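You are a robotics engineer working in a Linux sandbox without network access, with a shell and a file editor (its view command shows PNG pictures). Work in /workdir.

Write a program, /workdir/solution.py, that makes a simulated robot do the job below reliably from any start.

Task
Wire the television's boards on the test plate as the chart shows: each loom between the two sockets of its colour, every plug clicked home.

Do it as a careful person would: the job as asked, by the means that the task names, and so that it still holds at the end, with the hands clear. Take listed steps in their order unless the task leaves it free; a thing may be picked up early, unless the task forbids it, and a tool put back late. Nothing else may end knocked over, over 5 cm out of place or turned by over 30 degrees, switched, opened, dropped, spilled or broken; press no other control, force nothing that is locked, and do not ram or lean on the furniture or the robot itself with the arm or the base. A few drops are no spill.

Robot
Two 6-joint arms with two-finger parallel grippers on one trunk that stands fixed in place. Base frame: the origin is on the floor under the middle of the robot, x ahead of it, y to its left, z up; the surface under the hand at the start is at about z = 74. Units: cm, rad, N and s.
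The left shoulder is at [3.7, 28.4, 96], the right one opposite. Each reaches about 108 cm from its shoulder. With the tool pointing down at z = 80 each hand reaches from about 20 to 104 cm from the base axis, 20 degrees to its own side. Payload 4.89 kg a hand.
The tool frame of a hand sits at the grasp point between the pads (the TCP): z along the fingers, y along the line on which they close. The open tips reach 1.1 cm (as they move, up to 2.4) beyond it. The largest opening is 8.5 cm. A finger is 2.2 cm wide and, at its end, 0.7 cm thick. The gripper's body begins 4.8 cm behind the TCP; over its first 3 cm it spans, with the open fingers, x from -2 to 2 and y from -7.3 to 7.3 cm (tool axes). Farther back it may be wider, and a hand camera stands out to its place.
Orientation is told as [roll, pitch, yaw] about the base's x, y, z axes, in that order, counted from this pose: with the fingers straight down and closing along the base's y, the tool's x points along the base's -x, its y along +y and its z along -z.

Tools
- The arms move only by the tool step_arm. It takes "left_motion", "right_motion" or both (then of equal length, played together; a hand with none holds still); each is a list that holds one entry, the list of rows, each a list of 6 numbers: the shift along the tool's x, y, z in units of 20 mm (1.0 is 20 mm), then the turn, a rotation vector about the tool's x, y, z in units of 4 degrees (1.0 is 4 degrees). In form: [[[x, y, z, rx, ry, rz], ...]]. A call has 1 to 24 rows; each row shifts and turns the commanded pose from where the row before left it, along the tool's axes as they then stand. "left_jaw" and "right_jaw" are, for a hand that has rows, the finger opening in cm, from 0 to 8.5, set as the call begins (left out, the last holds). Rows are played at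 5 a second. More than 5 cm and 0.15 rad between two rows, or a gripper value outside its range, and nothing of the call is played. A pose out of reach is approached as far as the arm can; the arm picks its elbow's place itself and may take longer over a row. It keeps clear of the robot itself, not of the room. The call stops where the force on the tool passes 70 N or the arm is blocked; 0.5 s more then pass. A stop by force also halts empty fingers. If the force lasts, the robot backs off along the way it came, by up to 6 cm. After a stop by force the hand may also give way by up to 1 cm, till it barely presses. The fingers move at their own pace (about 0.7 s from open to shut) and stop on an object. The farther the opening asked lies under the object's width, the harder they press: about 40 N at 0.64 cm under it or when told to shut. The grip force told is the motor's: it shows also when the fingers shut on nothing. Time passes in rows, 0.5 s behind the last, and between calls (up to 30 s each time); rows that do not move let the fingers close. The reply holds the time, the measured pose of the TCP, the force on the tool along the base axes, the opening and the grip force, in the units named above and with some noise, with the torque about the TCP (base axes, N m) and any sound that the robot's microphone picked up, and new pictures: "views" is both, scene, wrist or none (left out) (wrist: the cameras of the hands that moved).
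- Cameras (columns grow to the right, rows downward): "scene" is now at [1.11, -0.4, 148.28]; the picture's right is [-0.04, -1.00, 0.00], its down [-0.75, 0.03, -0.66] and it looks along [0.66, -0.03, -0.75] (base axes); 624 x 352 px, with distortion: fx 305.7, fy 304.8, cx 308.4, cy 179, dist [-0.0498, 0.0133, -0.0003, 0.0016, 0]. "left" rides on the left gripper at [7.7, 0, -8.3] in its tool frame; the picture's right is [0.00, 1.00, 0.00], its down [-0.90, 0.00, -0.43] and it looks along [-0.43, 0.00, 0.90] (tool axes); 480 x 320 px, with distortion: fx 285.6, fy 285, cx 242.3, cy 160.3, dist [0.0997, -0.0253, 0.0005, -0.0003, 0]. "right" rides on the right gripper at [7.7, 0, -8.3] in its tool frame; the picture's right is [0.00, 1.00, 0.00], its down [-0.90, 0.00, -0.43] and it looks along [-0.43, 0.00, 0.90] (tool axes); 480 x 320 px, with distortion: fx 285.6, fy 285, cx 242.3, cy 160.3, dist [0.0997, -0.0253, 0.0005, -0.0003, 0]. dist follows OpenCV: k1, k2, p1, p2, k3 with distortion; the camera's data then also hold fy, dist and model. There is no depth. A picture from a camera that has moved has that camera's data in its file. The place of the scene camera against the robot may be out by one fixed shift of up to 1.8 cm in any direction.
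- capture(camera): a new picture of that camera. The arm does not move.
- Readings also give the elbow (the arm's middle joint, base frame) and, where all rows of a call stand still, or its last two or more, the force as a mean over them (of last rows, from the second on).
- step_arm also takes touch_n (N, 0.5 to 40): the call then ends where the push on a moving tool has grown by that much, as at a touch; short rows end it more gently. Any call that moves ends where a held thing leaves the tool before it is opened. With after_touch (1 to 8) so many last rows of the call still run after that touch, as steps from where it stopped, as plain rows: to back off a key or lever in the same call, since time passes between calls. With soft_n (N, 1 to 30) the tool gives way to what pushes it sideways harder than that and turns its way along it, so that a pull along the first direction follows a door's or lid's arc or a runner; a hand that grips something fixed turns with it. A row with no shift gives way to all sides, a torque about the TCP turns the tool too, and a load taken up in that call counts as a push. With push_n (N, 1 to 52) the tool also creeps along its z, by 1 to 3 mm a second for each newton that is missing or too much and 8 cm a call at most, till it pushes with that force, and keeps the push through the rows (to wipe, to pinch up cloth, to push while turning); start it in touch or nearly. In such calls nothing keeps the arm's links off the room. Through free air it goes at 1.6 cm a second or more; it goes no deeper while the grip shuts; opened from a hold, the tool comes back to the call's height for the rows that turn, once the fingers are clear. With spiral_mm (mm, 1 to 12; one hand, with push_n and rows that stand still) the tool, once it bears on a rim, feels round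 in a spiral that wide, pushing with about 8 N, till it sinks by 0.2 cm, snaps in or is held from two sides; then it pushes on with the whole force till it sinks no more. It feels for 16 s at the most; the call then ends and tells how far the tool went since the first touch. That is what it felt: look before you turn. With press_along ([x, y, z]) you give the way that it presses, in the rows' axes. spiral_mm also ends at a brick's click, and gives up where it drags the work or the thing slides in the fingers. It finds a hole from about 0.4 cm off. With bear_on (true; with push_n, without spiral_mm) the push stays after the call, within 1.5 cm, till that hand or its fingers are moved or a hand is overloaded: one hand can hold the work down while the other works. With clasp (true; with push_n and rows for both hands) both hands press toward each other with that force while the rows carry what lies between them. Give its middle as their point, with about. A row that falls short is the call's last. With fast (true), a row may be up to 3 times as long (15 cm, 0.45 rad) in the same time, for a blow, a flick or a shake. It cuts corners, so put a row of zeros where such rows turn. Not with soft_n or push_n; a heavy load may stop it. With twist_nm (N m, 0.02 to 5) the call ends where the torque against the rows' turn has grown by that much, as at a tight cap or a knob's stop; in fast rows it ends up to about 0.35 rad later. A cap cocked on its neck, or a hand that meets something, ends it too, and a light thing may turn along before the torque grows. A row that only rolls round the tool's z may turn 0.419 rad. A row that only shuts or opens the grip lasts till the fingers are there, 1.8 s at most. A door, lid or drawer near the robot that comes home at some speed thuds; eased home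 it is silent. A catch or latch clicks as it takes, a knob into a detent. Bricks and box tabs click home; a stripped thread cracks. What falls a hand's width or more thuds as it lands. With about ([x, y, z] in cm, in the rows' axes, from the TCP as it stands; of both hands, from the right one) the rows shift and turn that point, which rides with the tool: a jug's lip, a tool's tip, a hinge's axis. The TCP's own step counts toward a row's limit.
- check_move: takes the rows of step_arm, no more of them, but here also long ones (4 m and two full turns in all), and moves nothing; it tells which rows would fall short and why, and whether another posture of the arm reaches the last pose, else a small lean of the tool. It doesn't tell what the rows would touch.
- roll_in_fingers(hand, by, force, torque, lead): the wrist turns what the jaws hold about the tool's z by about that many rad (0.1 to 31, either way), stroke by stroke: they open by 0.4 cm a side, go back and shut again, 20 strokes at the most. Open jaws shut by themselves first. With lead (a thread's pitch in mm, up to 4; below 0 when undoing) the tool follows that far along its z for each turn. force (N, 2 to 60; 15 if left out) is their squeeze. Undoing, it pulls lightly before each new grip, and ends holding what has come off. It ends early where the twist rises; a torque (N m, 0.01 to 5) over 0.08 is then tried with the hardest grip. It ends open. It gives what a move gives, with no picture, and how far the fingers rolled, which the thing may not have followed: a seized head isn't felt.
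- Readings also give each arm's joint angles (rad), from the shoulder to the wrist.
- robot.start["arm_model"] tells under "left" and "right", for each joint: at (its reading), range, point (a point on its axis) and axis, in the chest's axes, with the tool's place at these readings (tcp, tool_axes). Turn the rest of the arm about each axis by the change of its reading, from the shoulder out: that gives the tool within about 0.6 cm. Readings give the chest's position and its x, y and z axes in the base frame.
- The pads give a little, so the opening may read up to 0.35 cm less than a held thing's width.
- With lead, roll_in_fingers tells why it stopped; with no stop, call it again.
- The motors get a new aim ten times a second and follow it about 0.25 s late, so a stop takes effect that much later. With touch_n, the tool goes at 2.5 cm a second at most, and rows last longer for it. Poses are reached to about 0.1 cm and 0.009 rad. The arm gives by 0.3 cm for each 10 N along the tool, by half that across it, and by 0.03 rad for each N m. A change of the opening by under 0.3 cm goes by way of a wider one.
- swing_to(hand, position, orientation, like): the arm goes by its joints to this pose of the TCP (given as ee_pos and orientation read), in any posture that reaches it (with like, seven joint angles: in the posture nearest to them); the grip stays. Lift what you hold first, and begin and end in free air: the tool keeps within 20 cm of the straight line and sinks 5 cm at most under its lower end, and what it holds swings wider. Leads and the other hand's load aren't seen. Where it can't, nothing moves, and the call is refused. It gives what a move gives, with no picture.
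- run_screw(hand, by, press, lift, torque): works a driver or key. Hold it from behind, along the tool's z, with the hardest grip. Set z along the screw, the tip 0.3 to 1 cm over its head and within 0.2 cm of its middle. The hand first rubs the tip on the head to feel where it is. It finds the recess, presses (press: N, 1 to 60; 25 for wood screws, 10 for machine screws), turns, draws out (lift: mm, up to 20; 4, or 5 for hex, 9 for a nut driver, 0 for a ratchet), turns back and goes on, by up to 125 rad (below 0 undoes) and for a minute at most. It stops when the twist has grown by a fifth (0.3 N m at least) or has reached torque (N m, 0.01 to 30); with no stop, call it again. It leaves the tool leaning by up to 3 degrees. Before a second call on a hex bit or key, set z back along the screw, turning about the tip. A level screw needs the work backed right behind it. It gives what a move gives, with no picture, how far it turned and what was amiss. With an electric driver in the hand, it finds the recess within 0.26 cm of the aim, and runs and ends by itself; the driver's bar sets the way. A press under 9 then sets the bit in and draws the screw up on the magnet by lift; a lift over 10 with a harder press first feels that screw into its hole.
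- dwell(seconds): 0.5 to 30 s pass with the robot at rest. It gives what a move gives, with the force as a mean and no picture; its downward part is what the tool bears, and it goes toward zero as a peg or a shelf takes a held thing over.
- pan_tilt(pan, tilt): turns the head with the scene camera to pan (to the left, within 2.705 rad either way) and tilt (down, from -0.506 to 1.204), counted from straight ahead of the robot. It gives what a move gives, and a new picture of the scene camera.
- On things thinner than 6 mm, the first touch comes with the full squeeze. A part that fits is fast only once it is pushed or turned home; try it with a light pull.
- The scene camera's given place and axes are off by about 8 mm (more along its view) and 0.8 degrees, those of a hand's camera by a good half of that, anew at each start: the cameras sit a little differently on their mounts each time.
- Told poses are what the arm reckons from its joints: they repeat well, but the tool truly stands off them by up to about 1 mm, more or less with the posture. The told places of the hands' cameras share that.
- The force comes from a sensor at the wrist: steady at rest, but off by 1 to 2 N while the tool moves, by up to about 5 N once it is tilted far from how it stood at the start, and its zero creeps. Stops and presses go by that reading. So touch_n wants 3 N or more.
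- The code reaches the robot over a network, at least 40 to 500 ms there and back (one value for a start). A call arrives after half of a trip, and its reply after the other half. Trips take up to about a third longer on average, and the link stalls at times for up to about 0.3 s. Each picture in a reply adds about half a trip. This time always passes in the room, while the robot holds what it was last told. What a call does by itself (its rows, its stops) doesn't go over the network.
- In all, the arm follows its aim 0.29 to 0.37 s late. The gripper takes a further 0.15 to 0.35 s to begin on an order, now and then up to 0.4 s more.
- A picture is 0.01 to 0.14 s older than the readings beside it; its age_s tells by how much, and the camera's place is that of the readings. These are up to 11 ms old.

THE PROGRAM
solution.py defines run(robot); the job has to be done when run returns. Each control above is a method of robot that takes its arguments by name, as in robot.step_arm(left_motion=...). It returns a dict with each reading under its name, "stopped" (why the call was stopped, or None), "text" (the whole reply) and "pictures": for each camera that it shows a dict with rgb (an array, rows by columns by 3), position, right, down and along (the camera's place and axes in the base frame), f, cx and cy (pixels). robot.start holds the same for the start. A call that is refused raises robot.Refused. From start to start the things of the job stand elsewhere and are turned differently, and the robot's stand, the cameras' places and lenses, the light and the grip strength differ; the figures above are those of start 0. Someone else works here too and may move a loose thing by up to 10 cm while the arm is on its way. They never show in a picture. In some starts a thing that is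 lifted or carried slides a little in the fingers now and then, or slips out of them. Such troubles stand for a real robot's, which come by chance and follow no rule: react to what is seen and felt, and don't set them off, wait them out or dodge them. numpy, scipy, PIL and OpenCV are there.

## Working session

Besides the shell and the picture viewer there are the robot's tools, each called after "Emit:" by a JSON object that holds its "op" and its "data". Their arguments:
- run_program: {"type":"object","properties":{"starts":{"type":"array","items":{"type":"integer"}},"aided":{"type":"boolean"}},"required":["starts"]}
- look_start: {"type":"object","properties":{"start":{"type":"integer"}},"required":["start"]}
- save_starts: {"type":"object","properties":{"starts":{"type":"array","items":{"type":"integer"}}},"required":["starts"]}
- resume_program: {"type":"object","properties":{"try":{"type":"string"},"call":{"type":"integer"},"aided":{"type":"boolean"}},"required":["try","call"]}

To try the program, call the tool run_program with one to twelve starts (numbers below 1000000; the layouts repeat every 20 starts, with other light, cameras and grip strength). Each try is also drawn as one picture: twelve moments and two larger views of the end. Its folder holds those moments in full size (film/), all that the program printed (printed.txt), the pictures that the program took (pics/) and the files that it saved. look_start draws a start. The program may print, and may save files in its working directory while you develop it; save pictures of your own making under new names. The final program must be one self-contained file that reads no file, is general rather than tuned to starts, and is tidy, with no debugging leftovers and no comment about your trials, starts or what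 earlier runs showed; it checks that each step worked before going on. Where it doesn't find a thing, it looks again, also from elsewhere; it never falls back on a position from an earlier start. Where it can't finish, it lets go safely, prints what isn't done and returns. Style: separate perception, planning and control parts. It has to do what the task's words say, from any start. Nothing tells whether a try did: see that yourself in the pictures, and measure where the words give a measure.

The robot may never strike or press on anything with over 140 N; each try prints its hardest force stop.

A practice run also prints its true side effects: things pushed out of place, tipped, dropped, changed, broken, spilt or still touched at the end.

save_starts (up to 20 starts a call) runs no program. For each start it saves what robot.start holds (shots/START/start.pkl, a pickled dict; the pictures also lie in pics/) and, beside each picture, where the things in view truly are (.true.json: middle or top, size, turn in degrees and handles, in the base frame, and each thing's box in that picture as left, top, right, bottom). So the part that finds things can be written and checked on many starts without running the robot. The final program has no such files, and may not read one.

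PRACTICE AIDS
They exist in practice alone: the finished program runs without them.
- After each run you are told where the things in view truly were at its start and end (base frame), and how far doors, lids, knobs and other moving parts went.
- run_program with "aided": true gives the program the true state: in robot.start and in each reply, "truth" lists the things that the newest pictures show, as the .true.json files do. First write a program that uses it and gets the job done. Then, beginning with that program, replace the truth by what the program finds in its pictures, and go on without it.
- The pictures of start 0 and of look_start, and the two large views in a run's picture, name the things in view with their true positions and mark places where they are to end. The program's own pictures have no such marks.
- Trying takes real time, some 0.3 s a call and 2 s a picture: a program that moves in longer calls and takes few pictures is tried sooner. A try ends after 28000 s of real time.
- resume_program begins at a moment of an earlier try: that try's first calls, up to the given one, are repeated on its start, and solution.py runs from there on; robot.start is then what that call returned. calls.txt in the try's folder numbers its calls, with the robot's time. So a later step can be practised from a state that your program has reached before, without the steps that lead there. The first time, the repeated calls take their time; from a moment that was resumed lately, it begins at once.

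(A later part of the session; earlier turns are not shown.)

View /workdir/runs/086_start258/film.png

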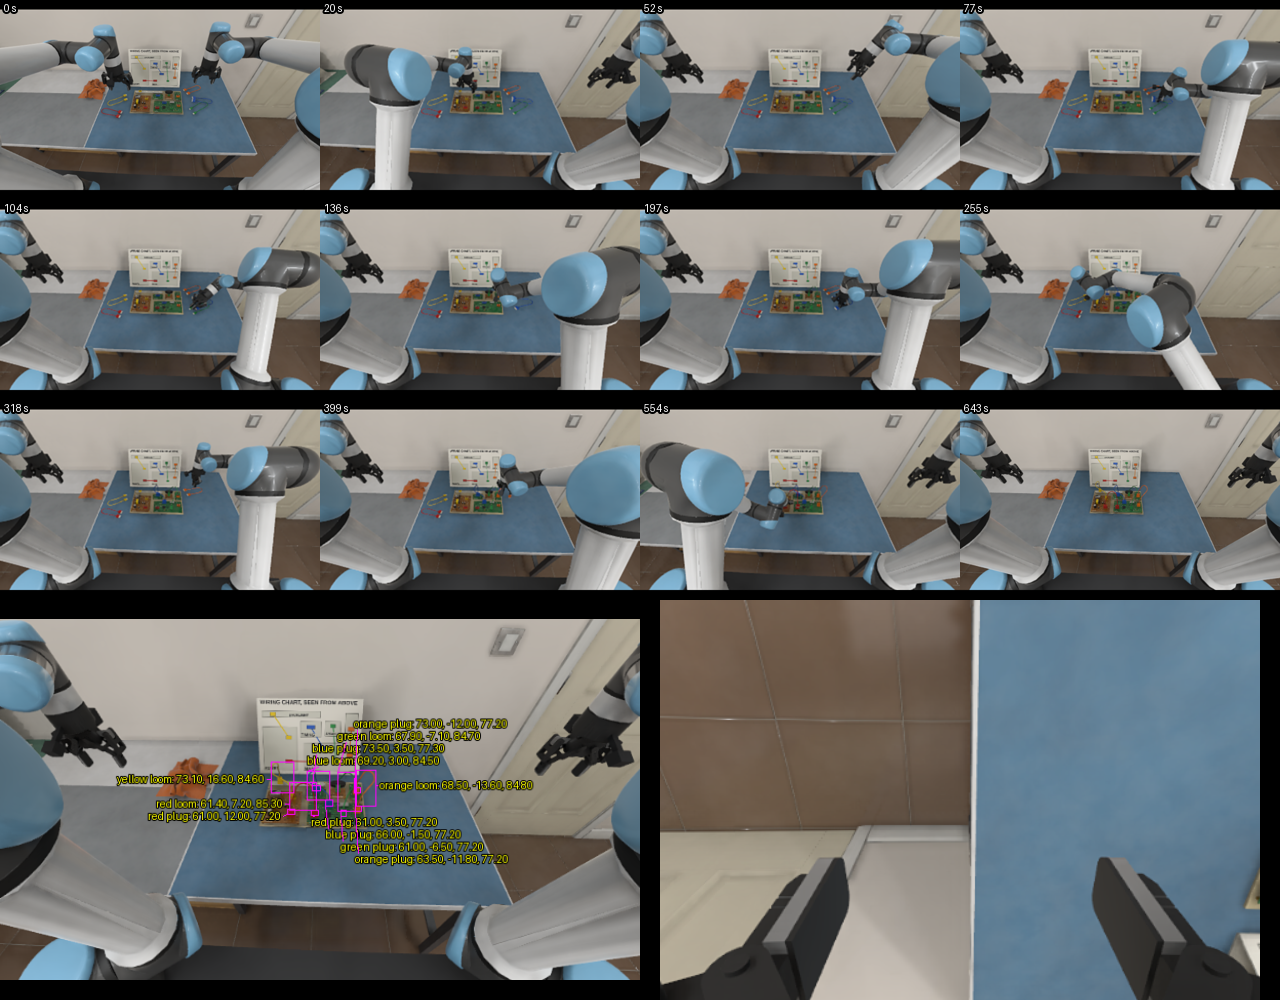

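```bash
cd /workdir && sed -n '/^# THE JOB/,$p' solution.py | head -420
```

```text
# THE JOB
# =============================================================================================

# Views of the sockets for the left hand, mirrored for the right: target, distance, yaw, lean.
SURVEY_VIEWS = (((0, 4, 2.5), 30, 0, 0), ((-4, 6, 2.5), 18, 0, 30),
                ((2, 6, 2.5), 19, -35, 0), ((0, 7, 2.5), 20, 90, -55))
# The spots, left of the plate, round which the table is looked over; mirrored for the right.
TABLE_SPOTS = ((-4, 28), (-20, 14), (8, 40))
LOOKING_JAW = 4.0
STEPS_PER_TURN, MOST_TURNS = 10, 12


class Bench:
    """What is known of the plate, the chart and the looms."""

    def __init__(self, plate, chart):
        self.survey, self.chart = Survey(plate), chart
        self.home = set()   # (colour, index) of the sockets with a plug clicked home
        self.lying = {}     # colour: the Loom, while neither plug is home
        self.loose = {}     # colour: the pose of the other plug, while one is home
        self.sway = {}      # colour: the side to which its arch leans
        self.misses = []    # the tool poses of grasps that have failed

    @property
    def plate(self):
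        return self.survey.plate

    def seat(self, colour, k):
        return seat_pose(self.plate, colour, k)

    def empty(self, colour):
        return [k for k in (0, 1) if (colour, k) not in self.home]

    def room(self, without=None):
        """All that is in the way, but for the loose parts of the loom `without`."""
        boxes = fixed_boxes(self.plate, self.chart)
        boxes += [plug_box(colour, self.seat(colour, k)) for colour, k in self.home]
        leads, arches = [], []
        for colour in SOCKETS:
            empty = self.empty(colour)
            if colour == without:
                continue
            if not empty:
                sway = 6 * self.sway.get(colour, 0) * self.plate.R[:, 1]
                arches.append(lead_between(self.seat(colour, 0), self.seat(colour, 1), sway))
            elif len(empty) == 1 and colour in self.loose:
                boxes.append(plug_box(colour, self.loose[colour]))
                arches.append(lead_between(self.seat(colour, 1 - empty[0]), self.loose[colour]))
            elif colour in self.lying:
                boxes += [plug_box(colour, plug) for plug in self.lying[colour].plugs]
                leads.append(self.lying[colour].lead)
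        return Room(self.plate.p[2], boxes, leads, arches, self.misses)


class Job:
    """The steps of the work.  Each checks itself and raises Trouble if it did not work."""

    def __init__(self, robot):
        self.robot, self.bench = robot, None
        readings = dict(robot.start)
        self.arms = {hand: Arm(robot, hand, readings) for hand in HANDS}
        self.models = {colour: PlugModel(colour) for colour in SOCKETS}
        self.worker = {colour: self.arm_for(pair[0][1]) for colour, pair in SOCKETS.items()}
        self.last_held = {}     # colour: where the loom was when it was last let go
        self.untangled = []     # the looms, once for each step that was taken to free them
        self.laid = []          # the looms, once for each time that they were laid ready
        self.looped = set()     # the looms that have been seen to lie in a loop
        self.bad_places = []    # the places on the table to which a loom could not be moved
        self.tried = {}         # colour: the places where its second plug has been set down anew

    def arm_for(self, side):
        return self.arms["left" if side > 0 else "right"]

    def both_arms(self, colour):
        return self.worker[colour], self.arm_for(-self.worker[colour].side)

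    # ----- moving an empty hand -------------------------------------------------------------

    def park(self, arm):
        spot = Pose(np.array([50, 56 * arm.side, TABLE_Z + 34]), TOOL_DOWN)
        if arm.aim.gap(spot)[0] > 1:
            arm.go_towards([raised(arm.aim, TABLE_Z + TRAVEL_HEIGHT + 4, arm.side), spot], jaw=WIDE_OPEN)

    def way_to(self, arm, goal, jaw):
        """Waypoints to a pose, once the other arm is out of the way."""
        self.park(self.arm_for(-arm.side))
        return self.bench.room().route(arm.aim, goal, max(jaw, arm.jaw), arm.side)

    def travel(self, arm, goal, jaw):
        arm.go(self.way_to(arm, goal, jaw), jaw=jaw, rest=2)

    def withdraw(self, arm, jaw, room=None):
        """Open the fingers and draw the hand back.  A wrist near its stop is then unwound, high up."""
        arm.set_jaw(jaw)
        arm.go_towards((room or self.bench.room()).way_out(arm.aim, jaw), step=1.2)
        if abs(arm.winding) > 2.4:
            high = raised(arm.aim, TABLE_Z + TRAVEL_HEIGHT, arm.side)
            arm.go_towards([high, high.nudged([0, 0, 0, 0, 0, -math.copysign(1.5, arm.winding)])])

    # ----- looking --------------------------------------------------------------------------

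    def view(self, arm):
        return View(arm.picture(), self.bench.survey.mount[arm.hand])

    def view_from(self, arm, pose, jaw=WIDE_OPEN):
        self.travel(arm, pose, jaw)
        return self.view(arm)

    def views_from(self, arm, poses, jaw):
        """Views from those of the poses that are in reach."""
        for pose in poses:
            if arm.reaches(self.way_to(arm, pose, jaw)):
                yield self.view_from(arm, pose, jaw)

    def find_bench(self):
        """Find the plate and the chart, then fix the plate and the hand cameras by the sockets."""
        for arm in self.arms.values():
            self.park(arm)
        pan, tilt = self.robot.start["head pan, tilt"]
        for to_left, down in ((0, 0), (0, -0.15), (0.4, 0), (-0.4, 0), (0, 0.2)):
            scene = View(self.robot.pan_tilt(pan=pan + to_left, tilt=min(tilt + down, 1.2))["pictures"]["scene"])
            plate = find_plate(scene)
            if plate:
                self.bench = Bench(plate, find_chart(scene, plate))
                if self.bench.chart:
                    break
        if not self.bench:
            raise Trouble("the test plate is nowhere to be seen")
        survey = self.bench.survey
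        for arm in self.arms.values():
            for k, (target, distance, yaw, lean) in enumerate(SURVEY_VIEWS):
                target = survey.plate.apply(np.multiply(target, [1, arm.side, 1]))
                view = self.view_from(arm, camera_pose(target, distance, tool_axes(yaw * arm.side, lean)))
                plate = align_plate(view, survey.plate, 7) if k == 0 else survey.plate
                if not survey.sightings:
                    survey.plate = plate
                survey.add(arm.hand, view, spot_mouths(view, plate, 0.9))
                survey.solve()
            if survey.count(arm.hand) < 2:
                raise Trouble(f"the {arm.hand} hand's camera does not make out the sockets")

    def look_over(self, arm, spot):
        """Note the looms that lie flat on the table round a spot on this arm's side of the plate."""
        bench = self.bench
        target = bench.plate.apply([spot[0], spot[1] * arm.side, PLUG_HALF_THICK])
        for view in self.views_from(arm, [camera_pose(target, 40, tool_axes(90 * arm.side, -25.5))], WIDE_OPEN):
            points = level_grid(Pose(target, bench.plate.R), np.arange(-32, 32, 0.3), np.arange(-24, 24, 0.3))
            points = points[view.shows(view.project(points), 8) & beside_plate(bench.plate, points)]
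            if bench.chart:
                points = points[~behind_chart(view, bench.plate @ bench.chart, points)]
            for colour in (colour for colour in SOCKETS if len(bench.empty(colour)) == 2):
                loom = find_loom(self.models[colour], view, clear_of_cloth([view], bench.plate, colour, points))
                known = bench.lying.get(colour)
                if loom and (not known or self.worker[colour] is arm or loom.merit > known.merit):
                    bench.lying[colour], self.worker[colour] = loom, arm

    def loose_plugs(self, colour, views, centre, reach):
        """Fits of this colour's loose plugs within `reach` of `centre`, the best first."""
        room, steps = self.bench.room(colour), np.arange(-reach, reach, 0.3)
        ground = Pose(np.append(centre[:2], room.table), np.eye(3))
        points = np.vstack([level_grid(ground, steps, steps, z).reshape(-1, 3) for z in np.arange(0.5, 6.5, 0.3)])
        points = clear_of_cloth(views, self.bench.plate, colour, points)
        fits = find_anyhow(self.models[colour], views, points, room.table, lambda places: room.box_gap(places) > 0.33)
        return [fit for fit in fits if fit[1] > FAIR_FIT]

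    def look_closely(self, arm, colour, centre):
        """The loose plug at about `centre`, or None, and the views that show it."""
        views = []
        for view in self.views_from(arm, viewpoints(self.bench.room(), centre, LOOKING_JAW), LOOKING_JAW):
            views.append(view)
            plug, score = max(self.loose_plugs(colour, views, centre, 4), default=(None, 0),
                              key=lambda fit: min(fit[1], SURE_FIT) - 0.01 * np.linalg.norm(fit[0].p - centre))
            if len(views) == 3 or score > SURE_FIT:
                return plug, views
        return None, views

    def search(self, arm, colour, centres, wanted):
        """Loose plugs in any attitude, sought from high up round one centre after another."""
        found = []
        for centre in centres:
            centre = np.append(centre[:2], self.bench.plate.p[2] + 2)
            poses = [camera_pose(centre, 35, tool_axes(yaw, 3)) for yaw in (-75, -25, 25, 75)]
            found += self.loose_plugs(colour, list(self.views_from(arm, poses, WIDE_OPEN)), centre, 15)
            found = distinct_fits(found)[:wanted]
            if len(found) == wanted and found[-1][1] > SURE_FIT:
                break
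        if len(found) < wanted:
            raise Trouble("a plug is nowhere to be seen")
        return [plug for plug, _ in found]

    def find_loose_loom(self, colour):
        """A loom that is not plugged in: looked for flat on the table, then anywhere and in any attitude."""
        bench, (arm, other_arm) = self.bench, self.both_arms(colour)
        before = bench.lying.pop(colour, None)
        centres = [self.last_held.pop(colour)] if colour in self.last_held else []
        looks = [(arm, TABLE_SPOTS[0])] if centres else itertools.product((arm, other_arm), TABLE_SPOTS)
        for look in looks:
            self.look_over(*look)
            if colour in bench.lying:
                return bench.lying[colour]
        centres += [before.plugs[0].p] if before else []
        centres += [bench.plate.apply([x, y * arm.side, 0]) for y in (5, 30) for x in (-14, 10)]
        plugs = self.search(arm, colour, centres, 2)
        bench.lying[colour], self.last_held[colour] = Loom(tuple(plugs), lead_between(*plugs), FAIR_FIT), plugs[0].p
        return bench.lying[colour]

    def inspect(self):
        """Look at the wired sockets; those without a plug down in them no longer count as done."""
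        bench = self.bench
        for arm in self.arms.values():
            arm.heard.clear()
            sockets = [(colour, k) for colour, k in bench.home if SOCKETS[colour][0][1] * arm.side > 0]
            target = bench.plate.apply([0, 8 * arm.side, 3])
            poses = [camera_pose(target, 33, tool_axes(yaw, 12)) for yaw in (-20, 20)] if sockets else []
            views = list(self.views_from(arm, poses, WIDE_OPEN))
            mouths = set().union(*(spot_mouths(view, bench.plate, 0.4, sockets) for view in views))
            for colour, k in sockets:
                seat = bench.seat(colour, k)
                heights = [height_in_socket(self.models[colour], view, seat)[0] for view in views]
                if (colour, k) in mouths or min(heights, default=0) > 0.35:
                    bench.home.remove((colour, k))
                    bench.loose[colour], self.last_held[colour] = seat.shifted(0.7 * Z), seat.p

    # ----- handling -------------------------------------------------------------------------

    def close_on(self, arm, plug, grasp):
        """Go to the start of the run-up, unless the hand is about there, and take a plug.

        A touch counts only if it is felt twice.  Fingers that meet the table early go on along it.
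        """
        tool = plug @ grasp.hold
        try:
            if not arm.aim.near(backed(tool), 4, 0.5):
                self.travel(arm, backed(tool), grasp.jaw)
            arm.go([backed(tool, 1.5)], step=1.5, jaw=grasp.jaw, rest=2)
            touches = all(arm.pose.gap(tool)[0] > 0.3 and arm.creep_to(tool) for _ in range(2))
            if touches and arm.pose.p[2] < tool.p[2] + 0.35 and arm.pose.gap(tool)[0] > 0.3:
                arm.creep_to(at_height(tool, arm.pose.p[2] + 0.03))
            if arm.pose.gap(tool)[0] > 0.45:
                raise Trouble("the fingers met something short of the plug")
            arm.grip(grasp.width)
        except Trouble:
            self.bench.misses.append(tool)
            raise

    def press_home(self, arm, colour, k, held, spiral_mm):
        """Press the held plug down.  It is home if it clicks, or is both felt and seen to be at its seat."""
        seat = self.bench.seat(colour, k)
        if not arm.press_down(spiral_mm):
            height, score = height_in_socket(self.models[colour], self.view(arm), seat)
            if height > 0.12 or score < FAIR_FIT or (arm.pose @ held).p[2] > seat.p[2] + 0.15:
                return False
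        self.bench.home.add((colour, k))
        return True

    def plug_in(self, arm, colour, k, grasp):
        """Click the held plug, which hangs over its socket, home."""
        model, seat, held = self.models[colour], self.bench.seat(colour, k), grasp.hold.inverse()
        spread = HELD_SPREAD if abs(held.R[1, 1]) > 0.5 else HELD_BY_FACES_SPREAD
        for spiral_mm, ahead in ((4, 0), (6, 0), (6, 0.3), (6, -0.3)):
            arm.go([seat.shifted(HOVER * Z) @ held.inverse()], step=1, rest=2)
            if not arm.held_width:
                raise Trouble("the plug has slipped out of the fingers")
            seen, score = model.refine([self.view(arm)], arm.pose @ held, spread)
            if score > FAIR_FIT:
                held = arm.pose.inverse() @ seen
            arm.go([seat.shifted(0.9 * Z + ahead * X) @ held.inverse()], step=1, rest=2)
            if self.press_home(arm, colour, k, held, spiral_mm):
                return
        raise Trouble("the plug does not click home")

    def shift_plug(self, colour, views, room, moves):
        """Move a plug by its lead, in the best way that either arm can follow.  Returns where to, or None."""
        lead, refused = trace_lead(views, colour, moves[0].start, 5.0), []
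        for grasp, path in (plan for roll in (0, math.pi) for plan in shift_plans(room, lead, moves, roll)):
            tools = [pose @ grasp.hold for pose in path]
            if any(tools[0].gap(first)[1] + tools[-1].gap(last)[1] < 0.2 for first, *_, last in refused):
                continue
            for arm in self.both_arms(colour):
                if arm.reaches(self.way_to(arm, backed(tools[0]), grasp.jaw) + tools):
                    self.travel(arm, backed(tools[0]), grasp.jaw)
                    self.close_on(arm, path[0], grasp)
                    arm.go(tools[1:3] + [tools[3].shifted(Z)], step=1.0, angle=0.08, rest=2)
                    arm.creep_to(tools[3])
                    self.withdraw(arm, grasp.jaw + 0.4, room)
                    return path[-1]
            refused.append(tools)
        return None

    def is_bent(self, colour):
        """Whether a loom's lead seems to keep a shape of its own, so that it cannot be laid in a U."""
        return colour in self.looped or self.laid.count(colour) > 1

    def lying_place(self, arm, colour, plugs, stand):
        """Poses on the table from which a loom can be taken, for the plugs that have to be moved there."""
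        bench, refused = self.bench, []
        for goals, (grasp, rise) in lying_places(bench.room(colour), bench.plate, colour, *plugs, stand):
            due = {k: goal for k, goal in enumerate(goals) if not plugs[k].near(goal, 0.6, 0.2)}
            if not due or any(goals[0].near(place, 3, 0.2) for place in refused + self.bad_places):
                continue
            outwards = 1.5 * unit((goals[0].p - SHOULDER * [1, arm.side, 1]) * [1, 1, 0])
            tools = [pose @ grasp.hold for pose in [goals[0].shifted(outwards), goals[0].shifted(-outwards), *rise]]
            if arm.reaches(self.way_to(arm, backed(tools[0]), grasp.jaw) + tools):
                return goals[0], due
            refused.append(goals[0])
        raise Trouble("there is no free place to take the loom from")

    def lay_ready(self, arm, colour, plugs, stand):
        """Move a loom that cannot be taken as it lies to a free place: plug by plug or, if it is bent, by one plug."""
        room, plugs, bent = self.bench.room(colour), list(plugs), self.is_bent(colour)
        place, goals = self.lying_place(arm, colour, plugs, stand)
        self.laid.append(colour)
        for k in sorted(goals, key=lambda k: k if bent else -np.linalg.norm(goals[k].p - plugs[1 - k].p)):
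            plug, views = self.look_closely(arm, colour, plugs[k].p)
            if not plug or np.linalg.norm(plug.p - plugs[1 - k].p) < 1:
                return
            on_plate = room.box_gap(lead_between(plug, plugs[1 - k]) * [1, 1, 0] + room.table * Z).min() < -0.3
            moves = [Move(start, goals[k], TRAVEL_HEIGHT * on_plate, start.gap(goals[k])[1])
                     for start in faces(plug, goals[k])]
            self.last_held[colour] = goals[k].p
            moved = self.shift_plug(colour, views, room.plus([plug_box(colour, plugs[1 - k])]), moves)
            if not moved:
                self.bad_places.append(place)
            elif bent:
                return
            plugs[k] = moved or plug

    def untangle(self, arm, colour):
        """If another lead lies over this loom's, unhook the two or else wire the other first.  Returns whether so."""
        bench, loom = self.bench, self.bench.lying[colour]
        for other in (other for other in bench.lying if other != colour and len(bench.empty(other)) == 2):
            other_lead = bench.lying[other].lead
            found = overlaps(loom.view, {colour: loom.lead, other: other_lead}) if loom.view else []
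            under = [k for k, on_top in found if not on_top]
            if not under or self.untangled.count(colour) == 3:
                continue
            self.untangled.append(colour)
            end = 0 if found[0][1] else -1
            if found[end][1]:
                plug, views = self.look_closely(arm, colour, loom.plugs[end].p)
                room = bench.room(colour).plus([plug_box(colour, loom.plugs[~end])])
                moves = plug and unhooking_moves(room, face_up(plug), loom.lead[under[end]], other_lead)
                if moves:
                    self.shift_plug(colour, views, room, moves)
            else:
                self.wire(other)
            return True
        return False

    def plan_first(self, arm, colour, plug, twin, stand):
        """(grasp, tool poses that stand the loom up, tool poses that carry it), all in reach; or None."""
        room, seat = self.bench.room(colour), self.bench.seat(colour, 0)
        if not (lies_flat(plug, room.table) if self.is_bent(colour) else lies_ready(plug, twin, room.table)):
            return None
        for grasp, rise in pick_plans(room, colour, plug, twin, seat):
            tool = plug @ grasp.hold
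            way_in = self.way_to(arm, backed(tool), grasp.jaw) + [tool]
            routes = carry_routes(room, rise[-1], seat, stand, grasp)
            rise = [pose @ grasp.hold for pose in rise]
            for route in routes[:4] if arm.reaches(way_in + rise) else ():
                route = [pose @ grasp.hold for pose in route]
                if arm.reaches(way_in + rise + route):
                    return grasp, rise, route
        return None

    def first_plug(self, colour):
        """Take a loom from the table, stand one plug beside the far socket and click the other into it."""
        bench, model = self.bench, self.models[colour]
        loom = self.find_loose_loom(colour)
        arm, room, seat = self.worker[colour], bench.room(colour), bench.seat(colour, 0)
        if self.untangle(arm, colour):
            return
        stand = choose_stand(room, colour, seat, bench.seat(colour, 1))
        plug, twin = lead_plug(loom.plugs, stand)
        if lies_in_loop(plug, twin, lead_middle(loom, colour, bench.plate)):
            plug, twin = twin, plug
            self.looped.add(colour)
        plan = self.plan_first(arm, colour, plug, twin, stand)
        if plan:
            view = self.view_from(arm, backed(plug @ plan[0].hold), 6.0)
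            (plug, score), (twin, _) = (model.refine([view], pose, LYING_SPREAD) for pose in (plug, twin))
            plug = plug if score > FAIR_FIT else self.look_closely(arm, colour, plug.p)[0]
            if not plug:
                raise Trouble("the loom is no longer where it was")
            plug = face_up(plug)
            plan = self.plan_first(arm, colour, plug, twin, stand)
        if not plan:
            self.lay_ready(arm, colour, (plug, twin), stand)
            return
        grasp, rise, route = plan
        try:
            self.close_on(arm, plug, grasp)
            arm.go(rise[:2], step=1.0, angle=0.08)
            arm.go(rise[2:] + route[:3], step=2.0, angle=0.08, rest=5)
            arm.go(route[3:], step=1.0)
            self.plug_in(arm, colour, 0, grasp)
        finally:
            self.last_held[colour] = arm.aim.p
        bench.loose[colour], bench.sway[colour] = stand_pose(room, colour, seat, stand), math.copysign(1, stand[1])
        self.withdraw(arm, grasp.jaw)

    def plan_second(self, colour, plug, seat):
        """(arm, the plug's pose as it is taken, grasp, tool poses to over the socket), all in reach; or None."""
        room = self.bench.room(colour)
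        for pose, kind in ways_to_take(plug, seat):
            grasp = best_grasp(room, pose, seat, body_grasps(colour, kind))
            if grasp:
                tool, *route = (at @ grasp.hold for at in [pose] + fetch_route(room, pose, seat, grasp))
                for arm in self.both_arms(colour):
                    if arm.reaches(self.way_to(arm, backed(tool), grasp.jaw) + [tool] + route):
                        return arm, pose, grasp, route
        return None

    def set_down_anew(self, colour, views, plug, seated, seat):
        """Stand up or lay aside a second plug that cannot be taken; by preference where it has not been put before."""
        room, tried = self.bench.room(colour), self.tried.setdefault(colour, [])
        stand = stand_pose(room, colour, seated, choose_stand(room, colour, seated, seat))
        moves = [*standing_moves(plug, seated, stand), *itertools.islice(lying_moves(room, colour, plug, seated), 12)]
        moves = [replace(move, cost=move.cost + sum(math.dist(move.goal.p, p) < 1.5 for p in tried)) for move in moves]
        own_lead = [lead_between(seated, plug)[:15]]
```

```bash
cd /workdir && grep -l -i -E "slip|left the|lost" runs/*/printed.txt | while read f; do echo "$f: $(grep -c -i -E 'slip|left the|lost' $f) | $(tail -1 $f | cut -c1-80)"; done; sed -n 1855,1909p solution.py
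```

```text
runs/024_start4/printed.txt: 1 | not done: [('green', 1)]
runs/036_start28/printed.txt: 1 | All five looms are wired.
runs/038_start32/printed.txt: 1 | All five looms are wired.
runs/038_start34/printed.txt: 1 | All five looms are wired.
runs/041_start38/printed.txt: 1 | Not done, the looms: blue
runs/052_start38/printed.txt: 1 | blue: the fingers met something short of the plug
runs/054_start46/printed.txt: 1 | All five looms are wired.
runs/063_start64/printed.txt: 1 | All five looms are wired.
runs/063_start66/printed.txt: 2 | All five looms are wired.
runs/063_start68/printed.txt: 2 | All five looms are wired.
runs/066_start82/printed.txt: 1 | All five looms are wired.
runs/068_start167/printed.txt: 1 | All five looms are wired.
runs/069_start177/printed.txt: 1 | All five looms are wired.
runs/075_start178/printed.txt: 1 | All five looms are wired.
runs/075_start31407/printed.txt: 1 | Not done, the looms: red
runs/075_start5200/printed.txt: 1 | All five looms are wired.
runs/076_start200/printed.txt: 1 | All five looms are wired.
runs/076_start99/printed.txt: 2 | All five looms are wired.
                if arm.jaw == 0 and arm.opening > 0.2:
                    arm.retrace(0 if arm.held_width else 3.5)
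            with contextlib.suppress(Trouble):
                if arm.jaw == 0 or arm.aim.p[2] < TABLE_Z + 8:
                    self.withdraw(arm, arm.jaw or min(max(arm.opening + 1.0, 2.0), WIDE_OPEN))

    def attempt(self, step, *details):
        """Do a step.  If it fails, or a fit or a plan within it breaks down, say why and let go."""
        try:
            step(*details)
        except (Trouble, self.robot.Refused, ValueError, IndexError) as trouble:
            print(*details, trouble, sep=": ")
            self.let_go()

    def wire(self, colour):
        """Starting afresh, take the step that is due on a loom, again and again, till both its plugs are home."""
        self.bench.misses.clear()
        for _ in range(STEPS_PER_TURN):
            empty = self.bench.empty(colour)
            if empty:
                self.attempt(self.first_plug if len(empty) == 2 else self.second_plug, colour)

    def unwired(self):
        return [colour for colour in SOCKETS if not self.bench or self.bench.empty(colour)]

    def do(self):
        """Wire loom after loom.  One that comes out again goes first, one that fails goes last."""
        self.find_bench()
        queue = list(SOCKETS)
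        for _ in range(MOST_TURNS):
            colour = queue.pop(0)
            self.wire(colour)
            if self.bench.empty(colour):
                queue.append(colour)
            if not queue or any("pop" in sound for arm in self.arms.values() for sound in arm.heard):
                self.attempt(self.inspect)
                queue = [colour for colour in self.unwired() if colour not in queue] + queue
            if not queue:
                return

    def stand_back(self):
        self.let_go()
        for arm in self.arms.values():
            with contextlib.suppress(Trouble):
                self.park(arm)


def run(robot):
    job = Job(robot)
    try:
        job.attempt(job.do)
    finally:
        job.stand_back()
        unwired = job.unwired()
        print("Not done, the looms: " + ", ".join(unwired) if unwired else "All five looms are wired.")
```

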